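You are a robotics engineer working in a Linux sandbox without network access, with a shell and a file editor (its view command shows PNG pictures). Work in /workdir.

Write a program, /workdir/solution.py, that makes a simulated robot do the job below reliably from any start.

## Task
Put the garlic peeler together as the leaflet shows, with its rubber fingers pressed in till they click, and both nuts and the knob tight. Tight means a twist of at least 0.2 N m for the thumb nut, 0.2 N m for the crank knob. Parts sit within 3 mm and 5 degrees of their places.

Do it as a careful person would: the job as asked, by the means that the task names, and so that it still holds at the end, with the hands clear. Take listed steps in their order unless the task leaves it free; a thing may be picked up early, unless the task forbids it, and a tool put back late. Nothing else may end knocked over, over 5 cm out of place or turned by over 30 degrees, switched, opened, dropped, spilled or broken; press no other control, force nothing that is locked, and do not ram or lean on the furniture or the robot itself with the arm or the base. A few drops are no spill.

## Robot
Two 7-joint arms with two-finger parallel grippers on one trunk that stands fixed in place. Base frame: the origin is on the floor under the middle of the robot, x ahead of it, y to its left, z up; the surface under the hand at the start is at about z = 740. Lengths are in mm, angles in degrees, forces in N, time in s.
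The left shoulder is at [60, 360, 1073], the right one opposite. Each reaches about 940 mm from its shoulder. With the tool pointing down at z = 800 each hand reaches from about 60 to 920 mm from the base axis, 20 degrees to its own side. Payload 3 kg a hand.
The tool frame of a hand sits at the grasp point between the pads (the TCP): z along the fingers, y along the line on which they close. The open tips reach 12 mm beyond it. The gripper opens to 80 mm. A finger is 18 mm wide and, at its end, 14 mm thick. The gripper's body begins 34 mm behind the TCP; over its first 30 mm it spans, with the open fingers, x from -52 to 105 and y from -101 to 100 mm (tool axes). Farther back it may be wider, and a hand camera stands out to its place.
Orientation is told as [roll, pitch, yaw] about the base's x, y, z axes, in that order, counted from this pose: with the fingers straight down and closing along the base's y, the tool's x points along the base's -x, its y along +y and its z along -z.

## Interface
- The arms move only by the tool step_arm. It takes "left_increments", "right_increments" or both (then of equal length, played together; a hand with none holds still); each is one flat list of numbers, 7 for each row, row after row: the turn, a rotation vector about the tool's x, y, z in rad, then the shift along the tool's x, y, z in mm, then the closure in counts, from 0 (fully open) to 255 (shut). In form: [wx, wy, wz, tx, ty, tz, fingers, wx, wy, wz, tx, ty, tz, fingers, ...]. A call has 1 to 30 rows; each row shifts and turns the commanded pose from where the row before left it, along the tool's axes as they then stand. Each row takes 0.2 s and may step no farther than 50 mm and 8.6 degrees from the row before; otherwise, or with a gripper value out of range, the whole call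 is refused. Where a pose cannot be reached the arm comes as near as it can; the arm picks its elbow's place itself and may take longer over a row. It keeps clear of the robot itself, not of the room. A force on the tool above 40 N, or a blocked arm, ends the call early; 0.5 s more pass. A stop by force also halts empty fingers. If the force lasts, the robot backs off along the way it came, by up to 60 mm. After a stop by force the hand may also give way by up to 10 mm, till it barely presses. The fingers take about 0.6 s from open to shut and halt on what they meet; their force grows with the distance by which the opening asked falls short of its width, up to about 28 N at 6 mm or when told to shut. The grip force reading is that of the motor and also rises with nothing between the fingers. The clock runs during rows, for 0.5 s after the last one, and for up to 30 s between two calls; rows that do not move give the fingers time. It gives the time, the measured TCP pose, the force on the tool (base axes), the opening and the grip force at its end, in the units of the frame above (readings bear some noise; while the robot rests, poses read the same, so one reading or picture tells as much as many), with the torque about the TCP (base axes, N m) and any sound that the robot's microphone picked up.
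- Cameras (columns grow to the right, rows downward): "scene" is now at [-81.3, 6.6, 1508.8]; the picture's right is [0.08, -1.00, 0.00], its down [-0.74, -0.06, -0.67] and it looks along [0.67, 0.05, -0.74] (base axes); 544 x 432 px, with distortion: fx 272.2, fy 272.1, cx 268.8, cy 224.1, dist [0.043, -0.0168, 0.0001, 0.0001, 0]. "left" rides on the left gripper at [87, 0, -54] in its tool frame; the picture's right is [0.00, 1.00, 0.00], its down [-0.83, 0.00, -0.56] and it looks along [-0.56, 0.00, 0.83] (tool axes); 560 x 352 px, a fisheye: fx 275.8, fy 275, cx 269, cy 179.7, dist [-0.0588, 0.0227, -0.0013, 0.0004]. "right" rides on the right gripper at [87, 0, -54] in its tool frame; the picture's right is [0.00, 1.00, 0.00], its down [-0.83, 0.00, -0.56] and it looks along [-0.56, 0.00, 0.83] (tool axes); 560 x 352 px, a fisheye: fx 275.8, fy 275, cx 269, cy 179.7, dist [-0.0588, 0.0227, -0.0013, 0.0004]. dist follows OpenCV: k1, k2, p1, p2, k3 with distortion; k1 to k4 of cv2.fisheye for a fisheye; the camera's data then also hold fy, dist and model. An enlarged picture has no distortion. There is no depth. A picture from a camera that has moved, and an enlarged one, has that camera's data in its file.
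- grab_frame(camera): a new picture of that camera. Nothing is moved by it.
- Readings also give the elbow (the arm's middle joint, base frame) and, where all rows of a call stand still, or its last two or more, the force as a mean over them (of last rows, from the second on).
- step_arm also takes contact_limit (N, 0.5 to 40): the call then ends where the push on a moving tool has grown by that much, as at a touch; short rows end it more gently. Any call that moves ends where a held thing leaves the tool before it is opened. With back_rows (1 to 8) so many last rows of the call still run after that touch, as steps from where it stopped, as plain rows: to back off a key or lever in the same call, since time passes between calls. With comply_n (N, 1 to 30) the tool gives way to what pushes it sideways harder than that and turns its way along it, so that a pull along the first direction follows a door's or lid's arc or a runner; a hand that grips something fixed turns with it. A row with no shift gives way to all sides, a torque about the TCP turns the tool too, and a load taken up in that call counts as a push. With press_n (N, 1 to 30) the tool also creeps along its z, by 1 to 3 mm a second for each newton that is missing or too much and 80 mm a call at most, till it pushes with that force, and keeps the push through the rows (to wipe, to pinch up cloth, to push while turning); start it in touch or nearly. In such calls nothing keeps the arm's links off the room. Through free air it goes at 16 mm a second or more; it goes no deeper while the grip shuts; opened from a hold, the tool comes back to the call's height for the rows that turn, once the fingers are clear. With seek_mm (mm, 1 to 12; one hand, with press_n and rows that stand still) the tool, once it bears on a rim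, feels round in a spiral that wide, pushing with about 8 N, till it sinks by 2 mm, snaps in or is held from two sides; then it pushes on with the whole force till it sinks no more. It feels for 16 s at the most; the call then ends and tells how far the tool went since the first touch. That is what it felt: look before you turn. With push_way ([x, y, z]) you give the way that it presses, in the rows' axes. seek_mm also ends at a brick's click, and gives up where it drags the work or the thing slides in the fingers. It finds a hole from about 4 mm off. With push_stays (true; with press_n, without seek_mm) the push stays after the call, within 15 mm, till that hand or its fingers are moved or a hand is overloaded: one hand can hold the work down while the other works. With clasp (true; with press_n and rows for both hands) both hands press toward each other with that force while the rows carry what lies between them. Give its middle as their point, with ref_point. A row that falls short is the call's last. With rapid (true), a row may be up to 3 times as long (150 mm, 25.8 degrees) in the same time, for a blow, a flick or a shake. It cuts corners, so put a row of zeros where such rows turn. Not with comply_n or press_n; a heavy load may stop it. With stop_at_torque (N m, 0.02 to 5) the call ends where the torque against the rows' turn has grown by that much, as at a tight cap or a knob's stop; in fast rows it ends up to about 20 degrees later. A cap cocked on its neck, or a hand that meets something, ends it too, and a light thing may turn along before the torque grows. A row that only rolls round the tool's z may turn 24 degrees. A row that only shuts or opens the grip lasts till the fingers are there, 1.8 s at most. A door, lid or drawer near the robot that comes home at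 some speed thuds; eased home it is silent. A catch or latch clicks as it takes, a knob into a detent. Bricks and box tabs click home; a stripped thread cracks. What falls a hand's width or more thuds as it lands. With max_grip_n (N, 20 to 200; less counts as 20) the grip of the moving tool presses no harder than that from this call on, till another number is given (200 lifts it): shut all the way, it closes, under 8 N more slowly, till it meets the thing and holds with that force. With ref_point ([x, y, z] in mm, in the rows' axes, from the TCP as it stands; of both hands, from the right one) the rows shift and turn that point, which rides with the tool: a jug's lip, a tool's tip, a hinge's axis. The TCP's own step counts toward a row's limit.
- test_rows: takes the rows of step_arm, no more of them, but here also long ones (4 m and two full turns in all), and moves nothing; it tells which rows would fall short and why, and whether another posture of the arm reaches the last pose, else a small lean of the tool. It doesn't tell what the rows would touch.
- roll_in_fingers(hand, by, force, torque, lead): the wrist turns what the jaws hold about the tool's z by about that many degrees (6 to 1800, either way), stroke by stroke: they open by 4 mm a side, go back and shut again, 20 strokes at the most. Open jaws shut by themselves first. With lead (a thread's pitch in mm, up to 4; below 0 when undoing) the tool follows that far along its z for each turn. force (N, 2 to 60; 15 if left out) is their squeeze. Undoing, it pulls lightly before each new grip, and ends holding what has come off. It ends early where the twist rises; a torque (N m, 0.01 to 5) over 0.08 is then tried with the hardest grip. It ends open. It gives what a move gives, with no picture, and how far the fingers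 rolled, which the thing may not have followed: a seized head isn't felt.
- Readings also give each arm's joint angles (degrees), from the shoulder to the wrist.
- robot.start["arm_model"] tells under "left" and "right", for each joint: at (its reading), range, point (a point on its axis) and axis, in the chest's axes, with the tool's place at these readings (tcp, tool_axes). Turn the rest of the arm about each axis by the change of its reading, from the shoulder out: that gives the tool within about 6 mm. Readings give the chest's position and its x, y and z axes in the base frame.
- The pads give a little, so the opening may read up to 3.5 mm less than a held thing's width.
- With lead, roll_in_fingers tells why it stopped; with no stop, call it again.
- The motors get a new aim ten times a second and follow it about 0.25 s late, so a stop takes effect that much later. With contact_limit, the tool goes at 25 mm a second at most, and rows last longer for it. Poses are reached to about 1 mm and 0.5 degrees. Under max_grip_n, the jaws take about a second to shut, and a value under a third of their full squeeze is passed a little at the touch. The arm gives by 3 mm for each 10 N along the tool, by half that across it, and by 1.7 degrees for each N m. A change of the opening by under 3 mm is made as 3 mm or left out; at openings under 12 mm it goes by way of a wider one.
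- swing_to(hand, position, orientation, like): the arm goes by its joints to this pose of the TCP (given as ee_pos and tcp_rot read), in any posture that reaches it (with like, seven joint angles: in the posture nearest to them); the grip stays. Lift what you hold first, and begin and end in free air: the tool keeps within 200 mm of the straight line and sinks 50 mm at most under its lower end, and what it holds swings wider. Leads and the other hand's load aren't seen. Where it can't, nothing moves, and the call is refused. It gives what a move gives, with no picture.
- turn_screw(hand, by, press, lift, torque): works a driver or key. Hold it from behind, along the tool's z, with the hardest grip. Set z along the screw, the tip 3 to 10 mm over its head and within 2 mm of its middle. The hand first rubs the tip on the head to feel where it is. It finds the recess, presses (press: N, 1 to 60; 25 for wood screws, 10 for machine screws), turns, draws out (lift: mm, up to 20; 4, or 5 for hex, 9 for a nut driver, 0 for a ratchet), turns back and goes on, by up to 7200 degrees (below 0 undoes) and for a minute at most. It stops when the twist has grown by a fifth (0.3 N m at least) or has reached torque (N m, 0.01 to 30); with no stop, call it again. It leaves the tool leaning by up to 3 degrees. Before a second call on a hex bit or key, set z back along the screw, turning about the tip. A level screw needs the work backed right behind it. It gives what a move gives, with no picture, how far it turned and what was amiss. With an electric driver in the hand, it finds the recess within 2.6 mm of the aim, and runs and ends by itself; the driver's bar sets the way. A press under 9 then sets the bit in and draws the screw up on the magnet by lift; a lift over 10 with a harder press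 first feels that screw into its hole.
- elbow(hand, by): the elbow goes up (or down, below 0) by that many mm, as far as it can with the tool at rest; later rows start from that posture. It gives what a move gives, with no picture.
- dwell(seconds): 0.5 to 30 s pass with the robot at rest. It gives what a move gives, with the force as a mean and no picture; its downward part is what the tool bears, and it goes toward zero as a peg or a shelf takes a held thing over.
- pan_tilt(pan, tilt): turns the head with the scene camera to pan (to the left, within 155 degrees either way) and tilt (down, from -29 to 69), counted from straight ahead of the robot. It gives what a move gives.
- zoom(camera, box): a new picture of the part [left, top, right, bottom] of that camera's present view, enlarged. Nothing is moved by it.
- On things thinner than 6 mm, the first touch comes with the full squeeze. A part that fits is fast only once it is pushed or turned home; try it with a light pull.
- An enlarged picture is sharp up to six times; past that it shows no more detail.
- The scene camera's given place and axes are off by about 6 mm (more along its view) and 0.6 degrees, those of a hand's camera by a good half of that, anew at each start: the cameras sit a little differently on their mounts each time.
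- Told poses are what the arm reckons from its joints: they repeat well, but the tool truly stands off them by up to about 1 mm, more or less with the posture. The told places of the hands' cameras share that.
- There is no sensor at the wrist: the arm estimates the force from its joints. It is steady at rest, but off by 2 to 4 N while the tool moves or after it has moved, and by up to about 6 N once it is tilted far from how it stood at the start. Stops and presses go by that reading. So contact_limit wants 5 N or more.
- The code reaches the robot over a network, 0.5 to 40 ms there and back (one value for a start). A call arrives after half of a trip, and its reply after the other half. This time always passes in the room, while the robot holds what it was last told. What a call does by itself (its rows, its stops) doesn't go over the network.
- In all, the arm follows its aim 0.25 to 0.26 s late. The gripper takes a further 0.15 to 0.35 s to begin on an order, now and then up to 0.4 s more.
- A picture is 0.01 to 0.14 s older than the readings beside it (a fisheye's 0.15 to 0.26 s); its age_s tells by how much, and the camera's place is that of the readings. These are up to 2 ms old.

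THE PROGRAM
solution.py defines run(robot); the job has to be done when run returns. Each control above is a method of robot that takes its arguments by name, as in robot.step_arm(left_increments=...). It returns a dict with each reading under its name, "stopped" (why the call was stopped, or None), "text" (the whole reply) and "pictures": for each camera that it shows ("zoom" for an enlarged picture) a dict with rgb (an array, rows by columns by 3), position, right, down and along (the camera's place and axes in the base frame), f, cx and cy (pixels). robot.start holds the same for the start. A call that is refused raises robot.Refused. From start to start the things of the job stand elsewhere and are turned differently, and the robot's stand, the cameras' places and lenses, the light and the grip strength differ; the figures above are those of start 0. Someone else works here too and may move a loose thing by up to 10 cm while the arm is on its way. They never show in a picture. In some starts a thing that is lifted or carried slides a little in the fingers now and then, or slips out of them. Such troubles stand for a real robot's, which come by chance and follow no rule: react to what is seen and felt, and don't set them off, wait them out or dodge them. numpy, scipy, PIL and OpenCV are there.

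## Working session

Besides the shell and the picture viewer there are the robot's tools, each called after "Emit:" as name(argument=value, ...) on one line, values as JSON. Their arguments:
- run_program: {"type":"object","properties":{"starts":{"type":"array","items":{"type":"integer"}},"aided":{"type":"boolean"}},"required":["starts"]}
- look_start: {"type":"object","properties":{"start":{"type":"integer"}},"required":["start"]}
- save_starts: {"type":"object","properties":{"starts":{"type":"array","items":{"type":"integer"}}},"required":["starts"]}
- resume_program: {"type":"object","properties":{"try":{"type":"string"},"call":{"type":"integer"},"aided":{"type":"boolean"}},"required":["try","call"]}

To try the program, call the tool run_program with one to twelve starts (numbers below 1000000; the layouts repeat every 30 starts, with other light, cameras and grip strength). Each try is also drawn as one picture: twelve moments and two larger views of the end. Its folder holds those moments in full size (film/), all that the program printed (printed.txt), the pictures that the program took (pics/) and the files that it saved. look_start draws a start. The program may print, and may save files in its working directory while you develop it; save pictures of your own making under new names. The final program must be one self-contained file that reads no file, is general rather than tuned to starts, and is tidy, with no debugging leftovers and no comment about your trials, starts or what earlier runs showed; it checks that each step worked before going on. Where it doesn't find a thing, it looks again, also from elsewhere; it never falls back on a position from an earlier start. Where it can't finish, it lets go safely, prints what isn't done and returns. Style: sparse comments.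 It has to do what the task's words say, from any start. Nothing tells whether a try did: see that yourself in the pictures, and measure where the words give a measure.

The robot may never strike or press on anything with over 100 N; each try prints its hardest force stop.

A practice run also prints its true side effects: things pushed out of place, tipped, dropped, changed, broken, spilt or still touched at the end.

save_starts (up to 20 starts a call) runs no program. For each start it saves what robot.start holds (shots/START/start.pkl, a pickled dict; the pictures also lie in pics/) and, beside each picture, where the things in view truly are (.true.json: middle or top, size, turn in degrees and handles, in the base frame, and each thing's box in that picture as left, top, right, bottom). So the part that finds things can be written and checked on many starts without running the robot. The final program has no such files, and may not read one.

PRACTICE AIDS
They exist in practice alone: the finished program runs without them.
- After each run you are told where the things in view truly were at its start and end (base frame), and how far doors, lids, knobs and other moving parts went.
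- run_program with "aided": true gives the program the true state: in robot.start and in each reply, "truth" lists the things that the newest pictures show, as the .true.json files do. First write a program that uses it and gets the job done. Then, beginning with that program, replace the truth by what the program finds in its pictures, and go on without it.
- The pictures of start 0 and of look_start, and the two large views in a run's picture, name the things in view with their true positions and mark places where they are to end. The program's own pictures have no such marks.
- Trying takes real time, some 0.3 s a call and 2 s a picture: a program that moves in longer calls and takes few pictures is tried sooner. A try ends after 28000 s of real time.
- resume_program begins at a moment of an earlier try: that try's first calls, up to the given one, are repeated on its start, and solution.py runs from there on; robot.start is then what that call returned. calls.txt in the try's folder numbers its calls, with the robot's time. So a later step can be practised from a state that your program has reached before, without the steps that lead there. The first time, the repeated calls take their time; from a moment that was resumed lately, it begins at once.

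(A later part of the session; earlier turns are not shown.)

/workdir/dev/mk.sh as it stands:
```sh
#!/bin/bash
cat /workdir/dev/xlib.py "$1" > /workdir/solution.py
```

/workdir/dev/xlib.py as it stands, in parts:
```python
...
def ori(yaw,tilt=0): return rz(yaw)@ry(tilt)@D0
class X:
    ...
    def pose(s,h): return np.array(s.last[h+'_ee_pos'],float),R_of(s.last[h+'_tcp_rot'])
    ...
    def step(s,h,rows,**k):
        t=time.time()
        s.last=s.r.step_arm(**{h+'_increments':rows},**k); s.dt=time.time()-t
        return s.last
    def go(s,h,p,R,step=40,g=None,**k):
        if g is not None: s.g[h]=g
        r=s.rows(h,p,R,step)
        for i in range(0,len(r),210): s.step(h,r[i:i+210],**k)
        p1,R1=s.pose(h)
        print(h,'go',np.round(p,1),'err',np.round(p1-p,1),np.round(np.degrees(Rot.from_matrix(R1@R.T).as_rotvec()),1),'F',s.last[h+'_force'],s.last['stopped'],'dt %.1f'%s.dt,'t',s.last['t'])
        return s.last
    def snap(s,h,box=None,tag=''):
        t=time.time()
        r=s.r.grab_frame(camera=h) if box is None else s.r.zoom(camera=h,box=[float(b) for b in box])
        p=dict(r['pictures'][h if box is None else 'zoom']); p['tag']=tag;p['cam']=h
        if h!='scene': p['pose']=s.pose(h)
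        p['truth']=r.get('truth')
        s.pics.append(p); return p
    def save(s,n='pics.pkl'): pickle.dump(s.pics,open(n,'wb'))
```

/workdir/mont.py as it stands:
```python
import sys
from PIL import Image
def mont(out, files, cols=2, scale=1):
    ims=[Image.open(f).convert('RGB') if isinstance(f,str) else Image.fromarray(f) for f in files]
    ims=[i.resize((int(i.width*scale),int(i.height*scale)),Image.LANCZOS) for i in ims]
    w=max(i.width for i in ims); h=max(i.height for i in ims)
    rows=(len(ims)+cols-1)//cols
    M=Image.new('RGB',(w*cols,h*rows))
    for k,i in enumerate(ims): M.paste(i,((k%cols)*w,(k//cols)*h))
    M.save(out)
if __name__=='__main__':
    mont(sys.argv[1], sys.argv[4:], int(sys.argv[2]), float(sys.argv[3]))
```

Emit:
run_program(starts=[0])

```text
start 0: the program ran to its end; ended at 18 s after 25 calls; force stops 0; side effects: none; picture: runs/003_start0/film.png
truly, at the start (base frame, mm): peeler base middle [712.0, 97.0, 798.0], turned -83.0 degrees; skin pan middle [811.0, 340.0, 751.0], turned -99.0 degrees; peeler rotor middle [472.0, 275.0, 757.0], turned -104.0 degrees; drive shaft middle [490.0, -247.0, 790.0], turned -90.0 degrees; peeling drum middle [667.0, -199.0, 776.0], turned -91.0 degrees; bearing bar middle [579.0, 18.0, 757.0], turned -83.0 degrees; brass bush middle [433.0, 160.0, 749.0], turned 70.0 degrees; peeler crank middle [467.0, 447.0, 764.0], turned -112.0 degrees; rubber finger middle [439.0, -323.0, 747.0], turned 146.0 degrees; rubber finger middle [436.0, -175.0, 747.0], turned -114.0 degrees; rubber finger middle [417.0, -119.0, 747.0], turned -59.0 degrees; rubber finger middle [430.0, 75.0, 747.0], turned 100.0 degrees; rubber finger middle [468.0, -51.0, 747.0], turned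 -46.0 degrees; rubber finger middle [559.0, -151.0, 747.0], turned -143.0 degrees; thumb nut middle [413.0, -39.0, 748.0], turned 113.0 degrees; thumb nut middle [709.0, -78.0, 748.0], turned 127.0 degrees
truly, at the end (base frame, mm): peeler base middle [712.0, 97.0, 798.0], turned -83.0 degrees; skin pan middle [811.0, 340.0, 751.0], turned -99.0 degrees; peeler rotor middle [472.0, 275.0, 757.0], turned -104.0 degrees; drive shaft middle [490.0, -247.0, 790.0], turned -90.0 degrees; peeling drum middle [667.0, -199.0, 776.0], turned -91.0 degrees; bearing bar middle [579.0, 18.0, 757.0], turned -83.0 degrees; brass bush middle [433.0, 160.0, 749.0], turned 70.0 degrees; peeler crank middle [467.0, 447.0, 764.0], turned -112.0 degrees; rubber finger middle [439.0, -323.0, 747.0], turned 146.0 degrees; rubber finger middle [436.0, -175.0, 747.0], turned -114.0 degrees; rubber finger middle [417.0, -119.0, 747.0], turned -59.0 degrees; rubber finger middle [430.0, 75.0, 747.0], turned 100.0 degrees; rubber finger middle [468.0, -51.0, 747.0], turned -46.0 degrees; rubber finger middle [559.0, -151.0, 747.0], turned -143.0 degrees; thumb nut middle [413.0, -39.0, 748.0], turned 113.0 degrees; thumb nut middle [709.0, -78.0, 748.0], turned 127.0 degrees
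1391487121582 1.51 times; it has an f, cx and cy of its own ['stopped', 'text', '1.51 times; it has an f, cx and cy of its own', 'pictures'] {'position': array([413.6, 275.5, 952.9]), 'right': array([0.0019, 1.    , 0.0013]), 'down': array([ 0.8269, -0.0023,  0.5623]), 'along': array([ 5.623e-01,  1.000e-04, -8.269e-01]), 'f': 417.2, 'cx': 251.6, 'cy': 329.5, 'age_s': 0.229, 'rgb': (560, 560, 3)}
0.3962526321411133 [0, 0, 560, 352] 0.47 times; it has an f, cx and cy of its own {'position': array([413.6, 275.5, 952.9]), 'right': array([0.0019, 1.    , 0.0013]), 'down': array([ 0.8269, -0.0023,  0.5623]), 'along': array([ 5.623e-01,  1.000e-04, -8.269e-01]), 'f': 130.6, 'cx': 279.8, 'cy': 279.8, 'age_s': 0.236, 'rgb': (560, 560, 3)}
0.38662052154541016 [200, 100, 340, 240] 3.77 times; it has an f, cx and cy of its own {'position': array([413.6, 275.5, 952.9]), 'right': array([0.0019, 1.    , 0.0013]), 'down': array([ 0.8269, -0.0023,  0.5623]), 'along': array([ 5.623e-01,  1.000e-04, -8.269e-01]), 'f': 1038.8, 'cx': 275.7, 'cy': 320.5, 'age_s': 0.233, 'rgb': (560, 560, 3)}
0.3904683589935303 [0, 200, 140, 352] 0.98 times; it has an f, cx and cy of its own {'position': array([413.6, 275.5, 952.9]), 'right': array([0.0019, 1.    , 0.0013]), 'down': array([ 0.8269, -0.0023,  0.5623]), 'along': array([ 5.623e-01,  1.000e-04, -8.269e-01]), 'f': 271.4, 'cx': 581.8, 'cy': -22.2, 'age_s': 0.239, 'rgb': (560, 560, 3)}
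0.3758857250213623 [250, 150, 290, 190] 7.57 times; it has an f, cx and cy of its own {'position': array([413.6, 275.5, 952.9]), 'right': array([0.0018, 1.    , 0.0013]), 'down': array([ 0.8269, -0.0023,  0.5623]), 'along': array([ 5.623e-01,  1.000e-04, -8.269e-01]), 'f': 2089.1, 'cx': 272.1, 'cy': 354.3, 'age_s': 0.246, 'rgb': (560, 560, 3)}
[500.0, 275.0, 899.7] [0.0, 0.1, -0.1] 0.335864782333374
[500.0, 275.0, 899.7] [0.0, 0.1, -0.1] 0.3231470584869385
[499.8, 275.9, 899.8] [0.0, 0.1, -0.1] 0.3222775459289551
[499.9, 275.9, 899.8] [0.0, 0.1, -0.1] 0.6132478713989258
left go [500 200 900] err [-0.4 -0.2 -0.3] [0.1 0.1 0.1] F [-0.5, 0.5, -0.1] None dt 0.4 t 6.9
left go [500 200 900] err [ 0.7  0.5 -0.3] [-0.1 -0.2  0.4] F [-0.7, -0.4, 0.5] None dt 1.3 t 9.9
right go [ 520 -120  900] err [-0.6  0.4  0.2] [-0.1  0.1  0.3] F [-0.3, -1.0, 2.2] None dt 1.3 t 12.8
right go [520 -60 900] err [ 0.  -0.4  0.5] [ 0.1 -0.  -0.4] F [0.2, -1.6, 0.8] None dt 0.8 t 14.7
left go [500 200 900] err [-0.5 -0.5 -0.4] [0.  0.2 0. ] F [-1.6, -1.1, -0.9] None dt 1.4 t 17.7
```

```bash
cd /workdir; head -c 2600 runs/003_start0/printed.txt; ls runs/003_start0 runs/003_start0/pics; cat runs/003_start0/calls.txt | cut -c1-150; python3 - <<'E'
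import pickle
from mont import mont
P=pickle.load(open('runs/003_start0/pics.pkl','rb'))
mont('v/a.png',[p['rgb'] for p in P],3,1)
E
```

```text
left go [500 275 900] err [-0.1  0.1 -0.4] [ 0.   0.1 -0.1] F [-2.1, -1.2, 0.0] None dt 0.6 t 1.4
t: 1.4
left_ee_pos: [499.9, 275.1, 899.6]
left_tcp_rot: [0.0, 0.1, -0.1]
left_force: [-2.1, -1.2, 0.0]
left_moment: [0.2, -0.35, -0.04]
left_grip_width: 80.1
left_gripper_force: 0.2
left_joint angles: [9.5, 0.7, 1.4, 147.1, 0.1, 32.3, 10.7]
left_elbow: [144.9, 344.1, 1388.1]
right_ee_pos: [612.8, -255.7, 1050.6]
right_tcp_rot: [0.0, 0.0, 0.1]
right_force: [0.3, 0.1, 0.7]
right_moment: [-0.1, -0.03, 0.12]
right_grip_width: 80.1
right_gripper_force: 0.1
right_joint angles: [5.9, 3.7, 4.9, 117.1, -0.4, 59.2, 10.9]
right_elbow: [160.9, -342.1, 1383.1]
left joints allow a turn about the tool's z of: [220.0, -100.0]
chest position: [-0.4, -0.0, 1073.0]
chest axes: [[1.0, 0.0, 0.0002], [0.0, 1.0, 0.0001], [-0.0002, -0.0001, 1.0]]
head pan, tilt: [4.6, 47.8]
['stopped', 'text', 't', 'left_ee_pos', 'left_tcp_rot', 'left_force', 'left_moment', 'left_grip_width', 'left_gripper_force', 'left_joint angles', 'left_elbow', 'right_ee_pos', 'right_tcp_rot', 'right_force', 'right_moment', 'right_grip_width', 'right_gripper_force', 'right_joint angles', 'right_elbow', "left joints allow a turn about the tool's z of", 'chest position', 'chest axes', 'head pan, tilt', 'pictures'] []
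[500.0, 275.0, 899.7] [0.0, 0.1, -0.1] 0.3141193389892578
[500.1, 275.0, 899.7] [0.0, 0.1, -0.1] 0.3148989677429199
0.5535428524017334 taken ['stopped', 'text', 'taken', 'pictures']
0.4421391487121582 1.51 times; it has an f, cx and cy of its own ['stopped', 'text', '1.51 times; it has an f, cx and cy of its own', 'pictures'] {'position': array([413.6, 275.5, 952.9]), 'right': array([0.0019, 1.    , 0.0013]), 'down': array([ 0.8269, -0.0023,  0.5623]), 'along': array([ 5.623e-01,  1.000e-04, -8.269e-01]), 'f': 417.2, 'cx': 251.6, 'cy': 329.5, 'age_s': 0.229, 'rgb': (560, 560, 3)}
0.3962526321411133 [0, 0, 560, 352] 0.47 times; it has an f, cx and cy of its own {'position': array([413.6, 275.5, 952.9]), 'right': array([0.0019, 1.    , 0.0013]), 'down': array([ 0.8269, -0.0023,  0.5623]), 'along': array([ 5.623e-01,  1.000e-04, -8.269e-01]), 'f': 130.6, 'cx': 279.8, 'cy': 279.8, 'age_s': 0.236, 'rgb': (560, 560, 3)}
0.38662052154541016 [200, 100, 340, 240] 3.77 times; it has an f, cx and cy of its own {'position': array([413.6, 275.5, 952.9]), 'right': array([0.0019, 1.    , 0.0013]), 'down': array([ 0.8269, -0.0023,  0.5623]), 'along': array([ 5.623e-01,  1.000e-04, -8.269e-01]), 'f': 1038.8, 'cx': 275.7, 'cy': 320.5, 'age_s': 0.233, 'rgb': (560, 560, 3)}
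0.3904683589935303 [0, 200, 140, 352] 0.98 timruns/003_start0:
calls.txt
film
film.png
pics
pics.pkl
printed.txt
solution.py

runs/003_start0/pics:
000_left.json
000_left.png
000_right.json
000_right.png
000_scene.json
000_scene.png
004_left.json
004_left.png
005_zoom.json
005_zoom.png
006_zoom.json
006_zoom.png
007_zoom.json
007_zoom.png
008_zoom.json
008_zoom.png
009_zoom.json
009_zoom.png
016_zoom.json
016_zoom.png
018_zoom.json
018_zoom.png
021_right.json
021_right.png
022_scene.json
022_scene.png
024_right.json
024_right.png
025_zoom.json
025_zoom.png
027_right.json
027_right.png
1 1.4 s step_arm
2 2.1 s step_arm
3 2.8 s step_arm
4 2.9 s grab_frame
5 2.9 s zoom
6 2.9 s zoom
7 3.0 s zoom
8 3.0 s zoom
9 3.0 s zoom
10 3.8 s step_arm
11 4.5 s step_arm
12 5.2 s step_arm
13 6.0 s step_arm
14 6.9 s step_arm
15 6.9 s zoom
16 9.9 s step_arm
17 9.9 s zoom
18 12.8 s step_arm
19 12.9 s grab_frame
20 12.9 s grab_frame
21 14.7 s step_arm
22 14.7 s grab_frame
23 14.7 s zoom
24 17.7 s step_arm
25 17.7 s grab_frame
```

View /workdir/v/a.png

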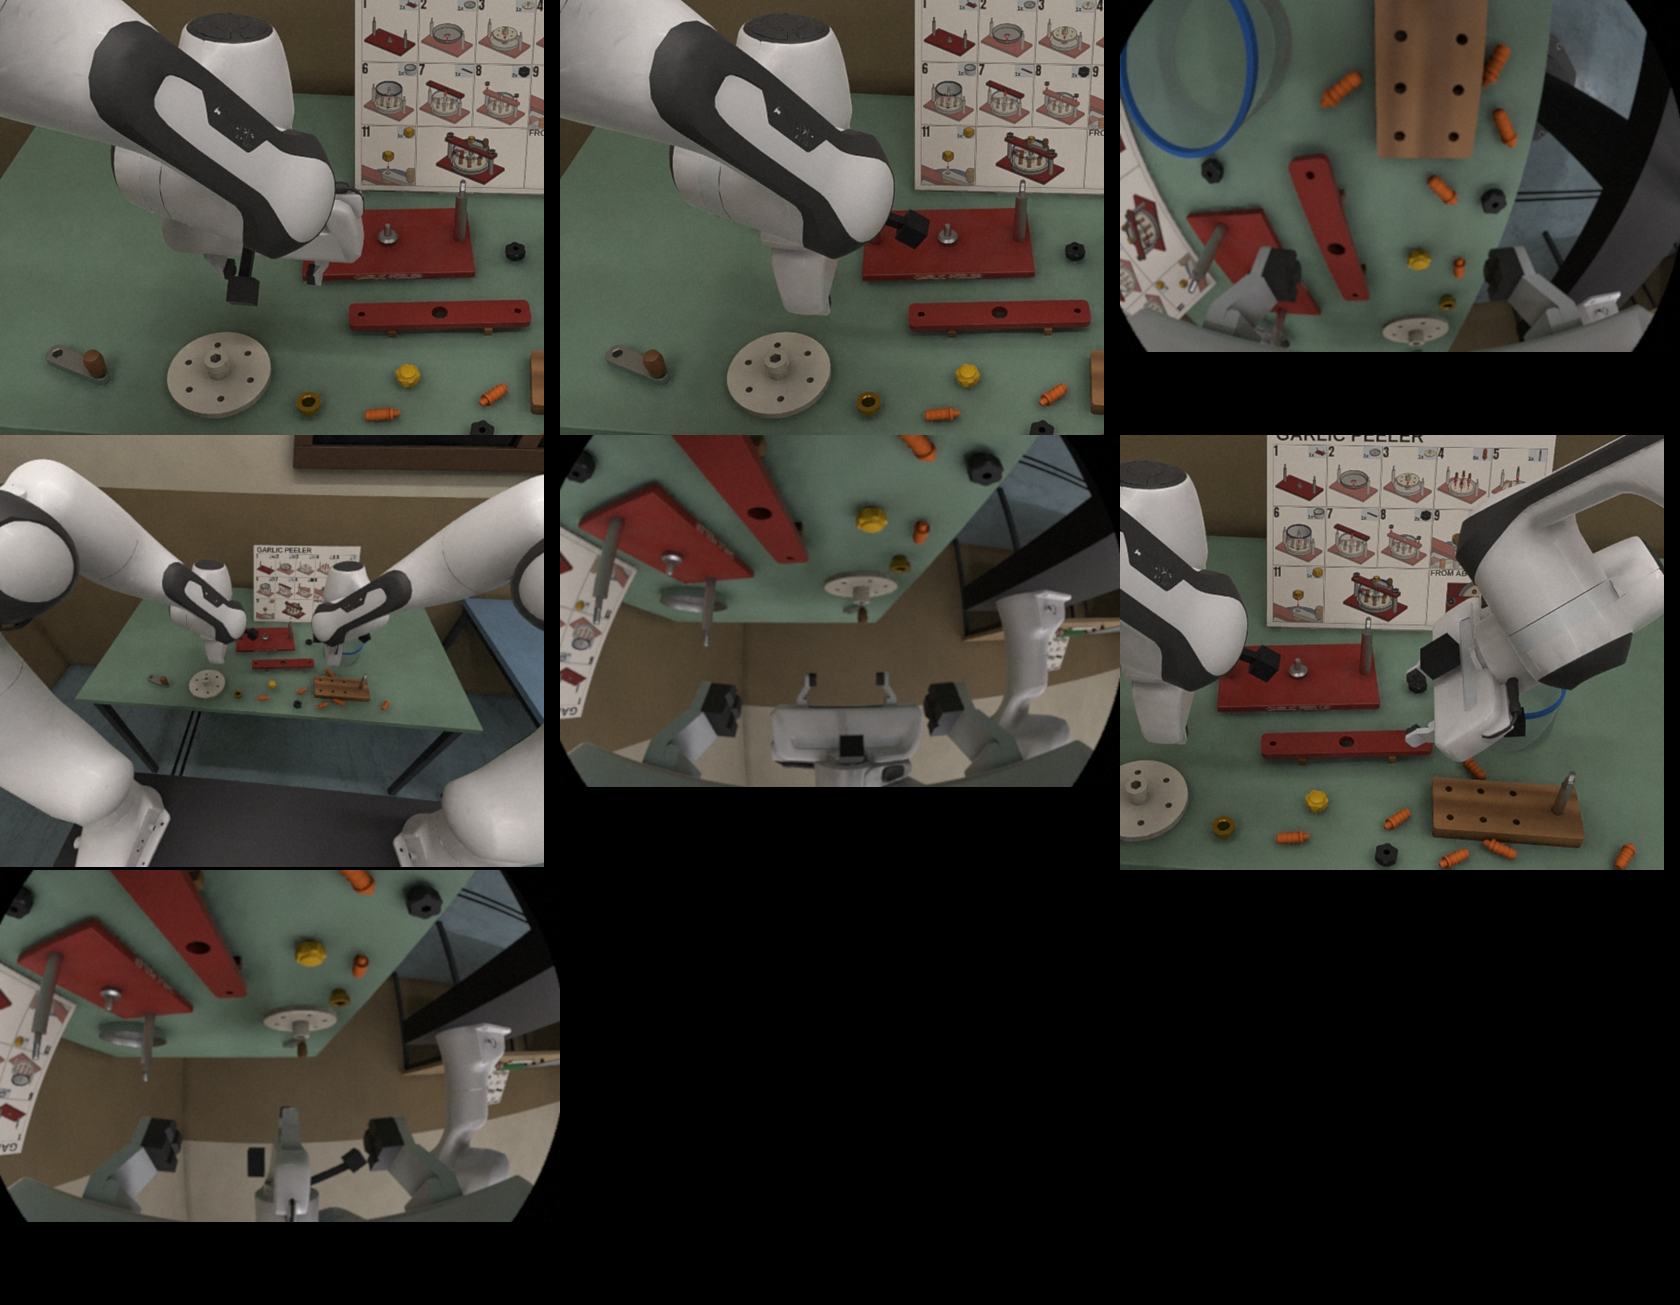

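```bash
cd /workdir; cat >> dev/xlib.py <<'E'
CP=np.array([87.,0,-54]); 
CA=np.array([[0,1,0],[-0.8264,0,-0.5631],[-0.5631,0,0.8264]]).T
def fish(v):
    r=np.hypot(v[0],v[1])+1e-9; t=np.arctan2(r,v[2]); d=t*(1-0.0588*t*t+0.0227*t**4-0.0013*t**6)
    return np.array([269+275.8*d*v[0]/r,179.7+275*d*v[1]/r])
def look(x,h,pt,rad,tag=''):
    p,R=x.pose(h); v=(R@CA).T@(np.array(pt)-p-R@CP)
    c=fish(v); r=276*rad/np.linalg.norm(v)
    b=[max(0,c[0]-r),max(0,c[1]-r),min(560,c[0]+r),min(352,c[1]+r)]
    return x.snap(h,b,tag)
def view(x,h,pt,d,yaw,tilt=0):
    R=ori(yaw,tilt); p=np.array(pt)-d*(R@CA[:,2])-R@CP
    p0,R0=x.pose(h)
    x.go(h,p,R)
E
cat > dev/e2.py <<'E'
def run(robot):
    x=X(robot)
    L='left';Rr='right'
    for yaw,tilt,d in ((0,0,200),(-70,0,200),(70,0,200),(0,30,200),(0,-20,260)):
        view(x,L,[472,275,757],d,yaw,tilt); look(x,L,[472,275,757],72,'rotor'); look(x,L,[472,275,768],22,'hub')
    for name,pt,rad in (('crank',[467,447,760],60),('bush',[433,160,749],22),('knob',[495,45,749],35),('finger',[430,75,747],28)):
        for yaw,tilt,d in ((0,0,190),(70,30,170),(-30,-25,280)):
            view(x,L,pt,d,yaw,tilt); look(x,L,pt,rad,name)
    x.go(L,[600,300,1000],ori(0))
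    for yaw,tilt,d in ((0,0,240),(60,25,240),(0,-25,340)):
        view(x,L,[811,340,750],d,yaw,tilt); look(x,L,[811,340,750],90,'pan')
    for yaw,tilt,d in ((0,0,270),(30,0,290),(-30,0,290),(0,-25,380)):
        view(x,L,[712,97,780],d,yaw,tilt); look(x,L,[712,97,790],140,'base'); look(x,L,[712,97,765],25,'pin')
        look(x,L,[700,194,845],25,'post')
    for yaw,tilt,d in ((0,0,250),(20,25,250)):
        view(x,L,[579,18,760],d,yaw,tilt); look(x,L,[579,18,760],125,'bar'); look(x,L,[579,18,760],25,'barmid')
    x.go(L,[500,300,1000],ori(0))
    for name,pt,rad in (('block',[490,-190,760],100),('shaft',[490,-247,800],55),('drum',[667,-199,776],90),('nut',[413,-39,748],22)):
        for yaw,tilt,d in ((0,0,240),(60,25,240),(0,-25,330)):
            view(x,Rr,pt,d,yaw,tilt); look(x,Rr,pt,rad,name)
            if name=='shaft': look(x,Rr,[490,-247,820],20,'shafttop')
    x.go(Rr,[500,-130,980],ori(90,-50))
    x.go(L,[500,120,1000],ori(-90))
    look(x,Rr,[500,120,1020],110,'hand'); look(x,Rr,[540,120,1000],30,'pad')
    x.go(L,[500,130,1000],ori(-45))
    look(x,Rr,[500,130,1020],110,'hand'); look(x,Rr,[528,158,1000],30,'pad')
    x.go(L,[500,150,1000],ori(0))
    look(x,Rr,[500,150,1030],120,'hand');
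    x.go(L,[500,150,1000],ori(0),g=255); x.step(L,[0,0,0,0,0,0,255]*4)
    look(x,L,[500,150,1000],30,'shut');
    x.go(L,[500,150,1000],ori(0),g=210); x.step(L,[0,0,0,0,0,0,210]*4); print(x.last['left_grip_width'])
    look(x,L,[500,150,1000],30,'shut');
    x.save()
E
dev/mk.sh dev/e2.py
```

```text
(no output)
```

Emit:
run_program(starts=[0])

```text
start 0: the program ran to its end; ended at 113 s after 111 calls; force stops 0; side effects: none; picture: runs/004_start0/film.png
truly, at the start (base frame, mm): peeler base middle [712.0, 97.0, 798.0], turned -83.0 degrees; skin pan middle [811.0, 340.0, 751.0], turned -99.0 degrees; peeler rotor middle [472.0, 275.0, 757.0], turned -104.0 degrees; drive shaft middle [490.0, -247.0, 790.0], turned -90.0 degrees; peeling drum middle [667.0, -199.0, 776.0], turned -91.0 degrees; bearing bar middle [579.0, 18.0, 757.0], turned -83.0 degrees; brass bush middle [433.0, 160.0, 749.0], turned 70.0 degrees; peeler crank middle [467.0, 447.0, 764.0], turned -112.0 degrees; rubber finger middle [439.0, -323.0, 747.0], turned 146.0 degrees; rubber finger middle [436.0, -175.0, 747.0], turned -114.0 degrees; rubber finger middle [417.0, -119.0, 747.0], turned -59.0 degrees; rubber finger middle [430.0, 75.0, 747.0], turned 100.0 degrees; rubber finger middle [468.0, -51.0, 747.0], turned -46.0 degrees; rubber finger middle [559.0, -151.0, 747.0], turned -143.0 degrees; thumb nut middle [413.0, -39.0, 748.0], turned 113.0 degrees; thumb nut middle [709.0, -78.0, 748.0], turned 127.0 degrees
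truly, at the end (base frame, mm): peeler base middle [712.0, 97.0, 798.0], turned -83.0 degrees; skin pan middle [811.0, 340.0, 751.0], turned -99.0 degrees; peeler rotor middle [472.0, 275.0, 757.0], turned -104.0 degrees; drive shaft middle [490.0, -247.0, 790.0], turned -90.0 degrees; peeling drum middle [667.0, -199.0, 776.0], turned -91.0 degrees; bearing bar middle [579.0, 18.0, 757.0], turned -83.0 degrees; brass bush middle [433.0, 160.0, 749.0], turned 70.0 degrees; peeler crank middle [467.0, 447.0, 764.0], turned -112.0 degrees; rubber finger middle [439.0, -323.0, 747.0], turned 146.0 degrees; rubber finger middle [436.0, -175.0, 747.0], turned -114.0 degrees; rubber finger middle [417.0, -119.0, 747.0], turned -59.0 degrees; rubber finger middle [430.0, 75.0, 747.0], turned 100.0 degrees; rubber finger middle [468.0, -51.0, 747.0], turned -46.0 degrees; rubber finger middle [559.0, -151.0, 747.0], turned -143.0 degrees; thumb nut middle [413.0, -39.0, 748.0], turned 113.0 degrees; thumb nut middle [709.0, -78.0, 748.0], turned 127.0 degrees
645.9  58.9 965.7] err [ 0.5 -0.4  0.1] [-0.1  0.  -0.4] F [-1.5, -1.3, -1.5] None dt 0.6 t 60.1
left go [645.9 135.1 965.7] err [-0.8 -0.  -0.1] [-0.4  0.   0.1] F [-1.1, -1.3, 1.2] None dt 0.9 t 62.3
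left go [487.  97. 962.] err [-0.2  0.8 -0.7] [0.  0.1 0. ] F [-0.4, -0.6, -0.1] None dt 0.8 t 64.1
left go [525.2  18.  912.6] err [0.8 0.3 0.2] [ 0.4 -0.3  0.1] F [-1.7, -1.4, 0.4] None dt 0.6 t 65.5
left go [593.8  23.4 921. ] err [-0.6 -1.4 -0.3] [ 0.1  0.3 -0.2] F [0.7, 1.2, 0.2] None dt 0.6 t 67.2
left go [ 500  300 1000] err [ 0.   1.4 -2. ] [-0.8 -0.3 -0. ] F [-0.6, 0.0, -2.2] None dt 1.0 t 69.4
right go [ 441.9 -190.   904.3] err [-0.4 -0.2  0.2] [ 0.  -0.1  0. ] F [1.3, 0.3, 1.0] None dt 0.8 t 71.1
right go [ 498.7 -175.   911.2] err [0.6 0.3 0. ] [0.1 0.4 0.1] F [0.4, 0.6, 1.9] None dt 1.1 t 73.5
right go [ 308.  -190.   916.5] err [22.   2.5 -2.1] [-3.2  5.   6.7] F [1.7, -0.6, 0.3] None dt 1.5 t 76.5
right go [ 441.9 -247.   944.3] err [ 0.5 -0.2  0.4] [ 0.   0.1 -0.1] F [0.9, -0.5, -0.3] None dt 0.7 t 78.0
right go [ 498.7 -232.   951.2] err [-0.4 -0.1 -0.6] [-0.   0.   0.1] F [-0.9, -0.1, 0.9] None dt 1.2 t 80.4
right go [ 308.  -247.   956.5] err [38.2  3.3 -0.8] [-5.6  9.1 11.1] F [0.0, -0.1, -1.5] None dt 1.1 t 82.8
right go [ 618.9 -199.   920.3] err [ 0.4 -0.2  0.6] [ 0.1  0.1 -0. ] F [-1.4, 0.0, 2.1] None dt 1.0 t 85.1
right go [ 675.7 -184.   927.2] err [-0.5  0.4 -1.1] [0.2 0.1 0.2] F [-1.4, 0.7, 0.8] None dt 1.1 t 87.5
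right go [ 485.  -199.   932.5] err [ 0.4  0.8 -0.1] [ 0.1 -0.1 -0.3] F [1.0, 0.5, 0.6] None dt 1.2 t 90.3
right go [364.9 -39.  892.3] err [-0.4 -0.1 -0.9] [-0.4  0.  -0.1] F [-0.7, -0.5, 1.2] None dt 0.8 t 92.1
right go [421.7 -24.  899.2] err [0.5 0.4 0.1] [0.4 0.  0.3] F [1.0, -0.3, 1.1] None dt 1.2 t 94.4
right go [231.  -39.  904.5] err [ 9.1  0.7 -0.4] [-1.1  2.   2.8] F [0.9, -0.6, 0.5] None dt 1.2 t 97.0
right go [ 500 -130  980] err [ 0.3  0.9 -0.2] [-0.1  0.2  0.4] F [-1.1, -1.4, 0.5] None dt 1.6 t 100.6
left go [ 500  120 1000] err [-0.1 -0.2  0.1] [ 0.2  0.1 -0.2] F [-1.6, -0.8, 1.3] None dt 1.3 t 103.5
left go [ 500  130 1000] err [0.1 0.6 0.1] [-0.1 -0.2  0.4] F [-0.6, -1.0, 0.8] None dt 0.8 t 105.3
left go [ 500  150 1000] err [ 0.2 -0.4  0.2] [-0.2  0.1  0.1] F [-2.1, 0.8, -0.8] None dt 0.8 t 107.2
left go [ 500  150 1000] err [0.2 0.  0.2] [-0.1  0.1 -0.3] F [-1.8, 1.5, -1.2] None dt 0.6 t 108.7
left go [ 500  150 1000] err [ 0.2  0.  -0.3] [-0.1  0.1 -0.3] F [-2.7, 1.7, -1.4] None dt 0.6 t 111.3
14.0
```

```bash
cd /workdir; python3 - <<'E'
import pickle
from mont import mont
P=pickle.load(open('runs/004_start0/pics.pkl','rb'))
print([(i,p['tag']) for i,p in enumerate(P)])
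mont('v/a.png',[P[i]['rgb'] for i in (0,1,9,10,11,12,13,14,17,18,19,21)],4,0.75)
mont('v/b.png',[P[i]['rgb'] for i in (22,23,25,26,27,37,38,41,44,45,46,48)],4,0.75)
mont('v/c.png',[p['rgb'] for p in P[-7:]]+[P[50]['rgb'],P[53]['rgb']],3,0.9)
E
```

```text
[(0, 'rotor'), (1, 'hub'), (2, 'rotor'), (3, 'hub'), (4, 'rotor'), (5, 'hub'), (6, 'rotor'), (7, 'hub'), (8, 'rotor'), (9, 'hub'), (10, 'crank'), (11, 'crank'), (12, 'crank'), (13, 'bush'), (14, 'bush'), (15, 'bush'), (16, 'knob'), (17, 'knob'), (18, 'knob'), (19, 'finger'), (20, 'finger'), (21, 'finger'), (22, 'pan'), (23, 'pan'), (24, 'pan'), (25, 'base'), (26, 'pin'), (27, 'post'), (28, 'base'), (29, 'pin'), (30, 'post'), (31, 'base'), (32, 'pin'), (33, 'post'), (34, 'base'), (35, 'pin'), (36, 'post'), (37, 'bar'), (38, 'barmid'), (39, 'bar'), (40, 'barmid'), (41, 'block'), (42, 'block'), (43, 'block'), (44, 'shaft'), (45, 'shafttop'), (46, 'shaft'), (47, 'shafttop'), (48, 'shaft'), (49, 'shafttop'), (50, 'drum'), (51, 'drum'), (52, 'drum'), (53, 'nut'), (54, 'nut'), (55, 'nut'), (56, 'hand'), (57, 'pad'), (58, 'hand'), (59, 'pad'), (60, 'hand'), (61, 'shut'), (62, 'shut')]
```

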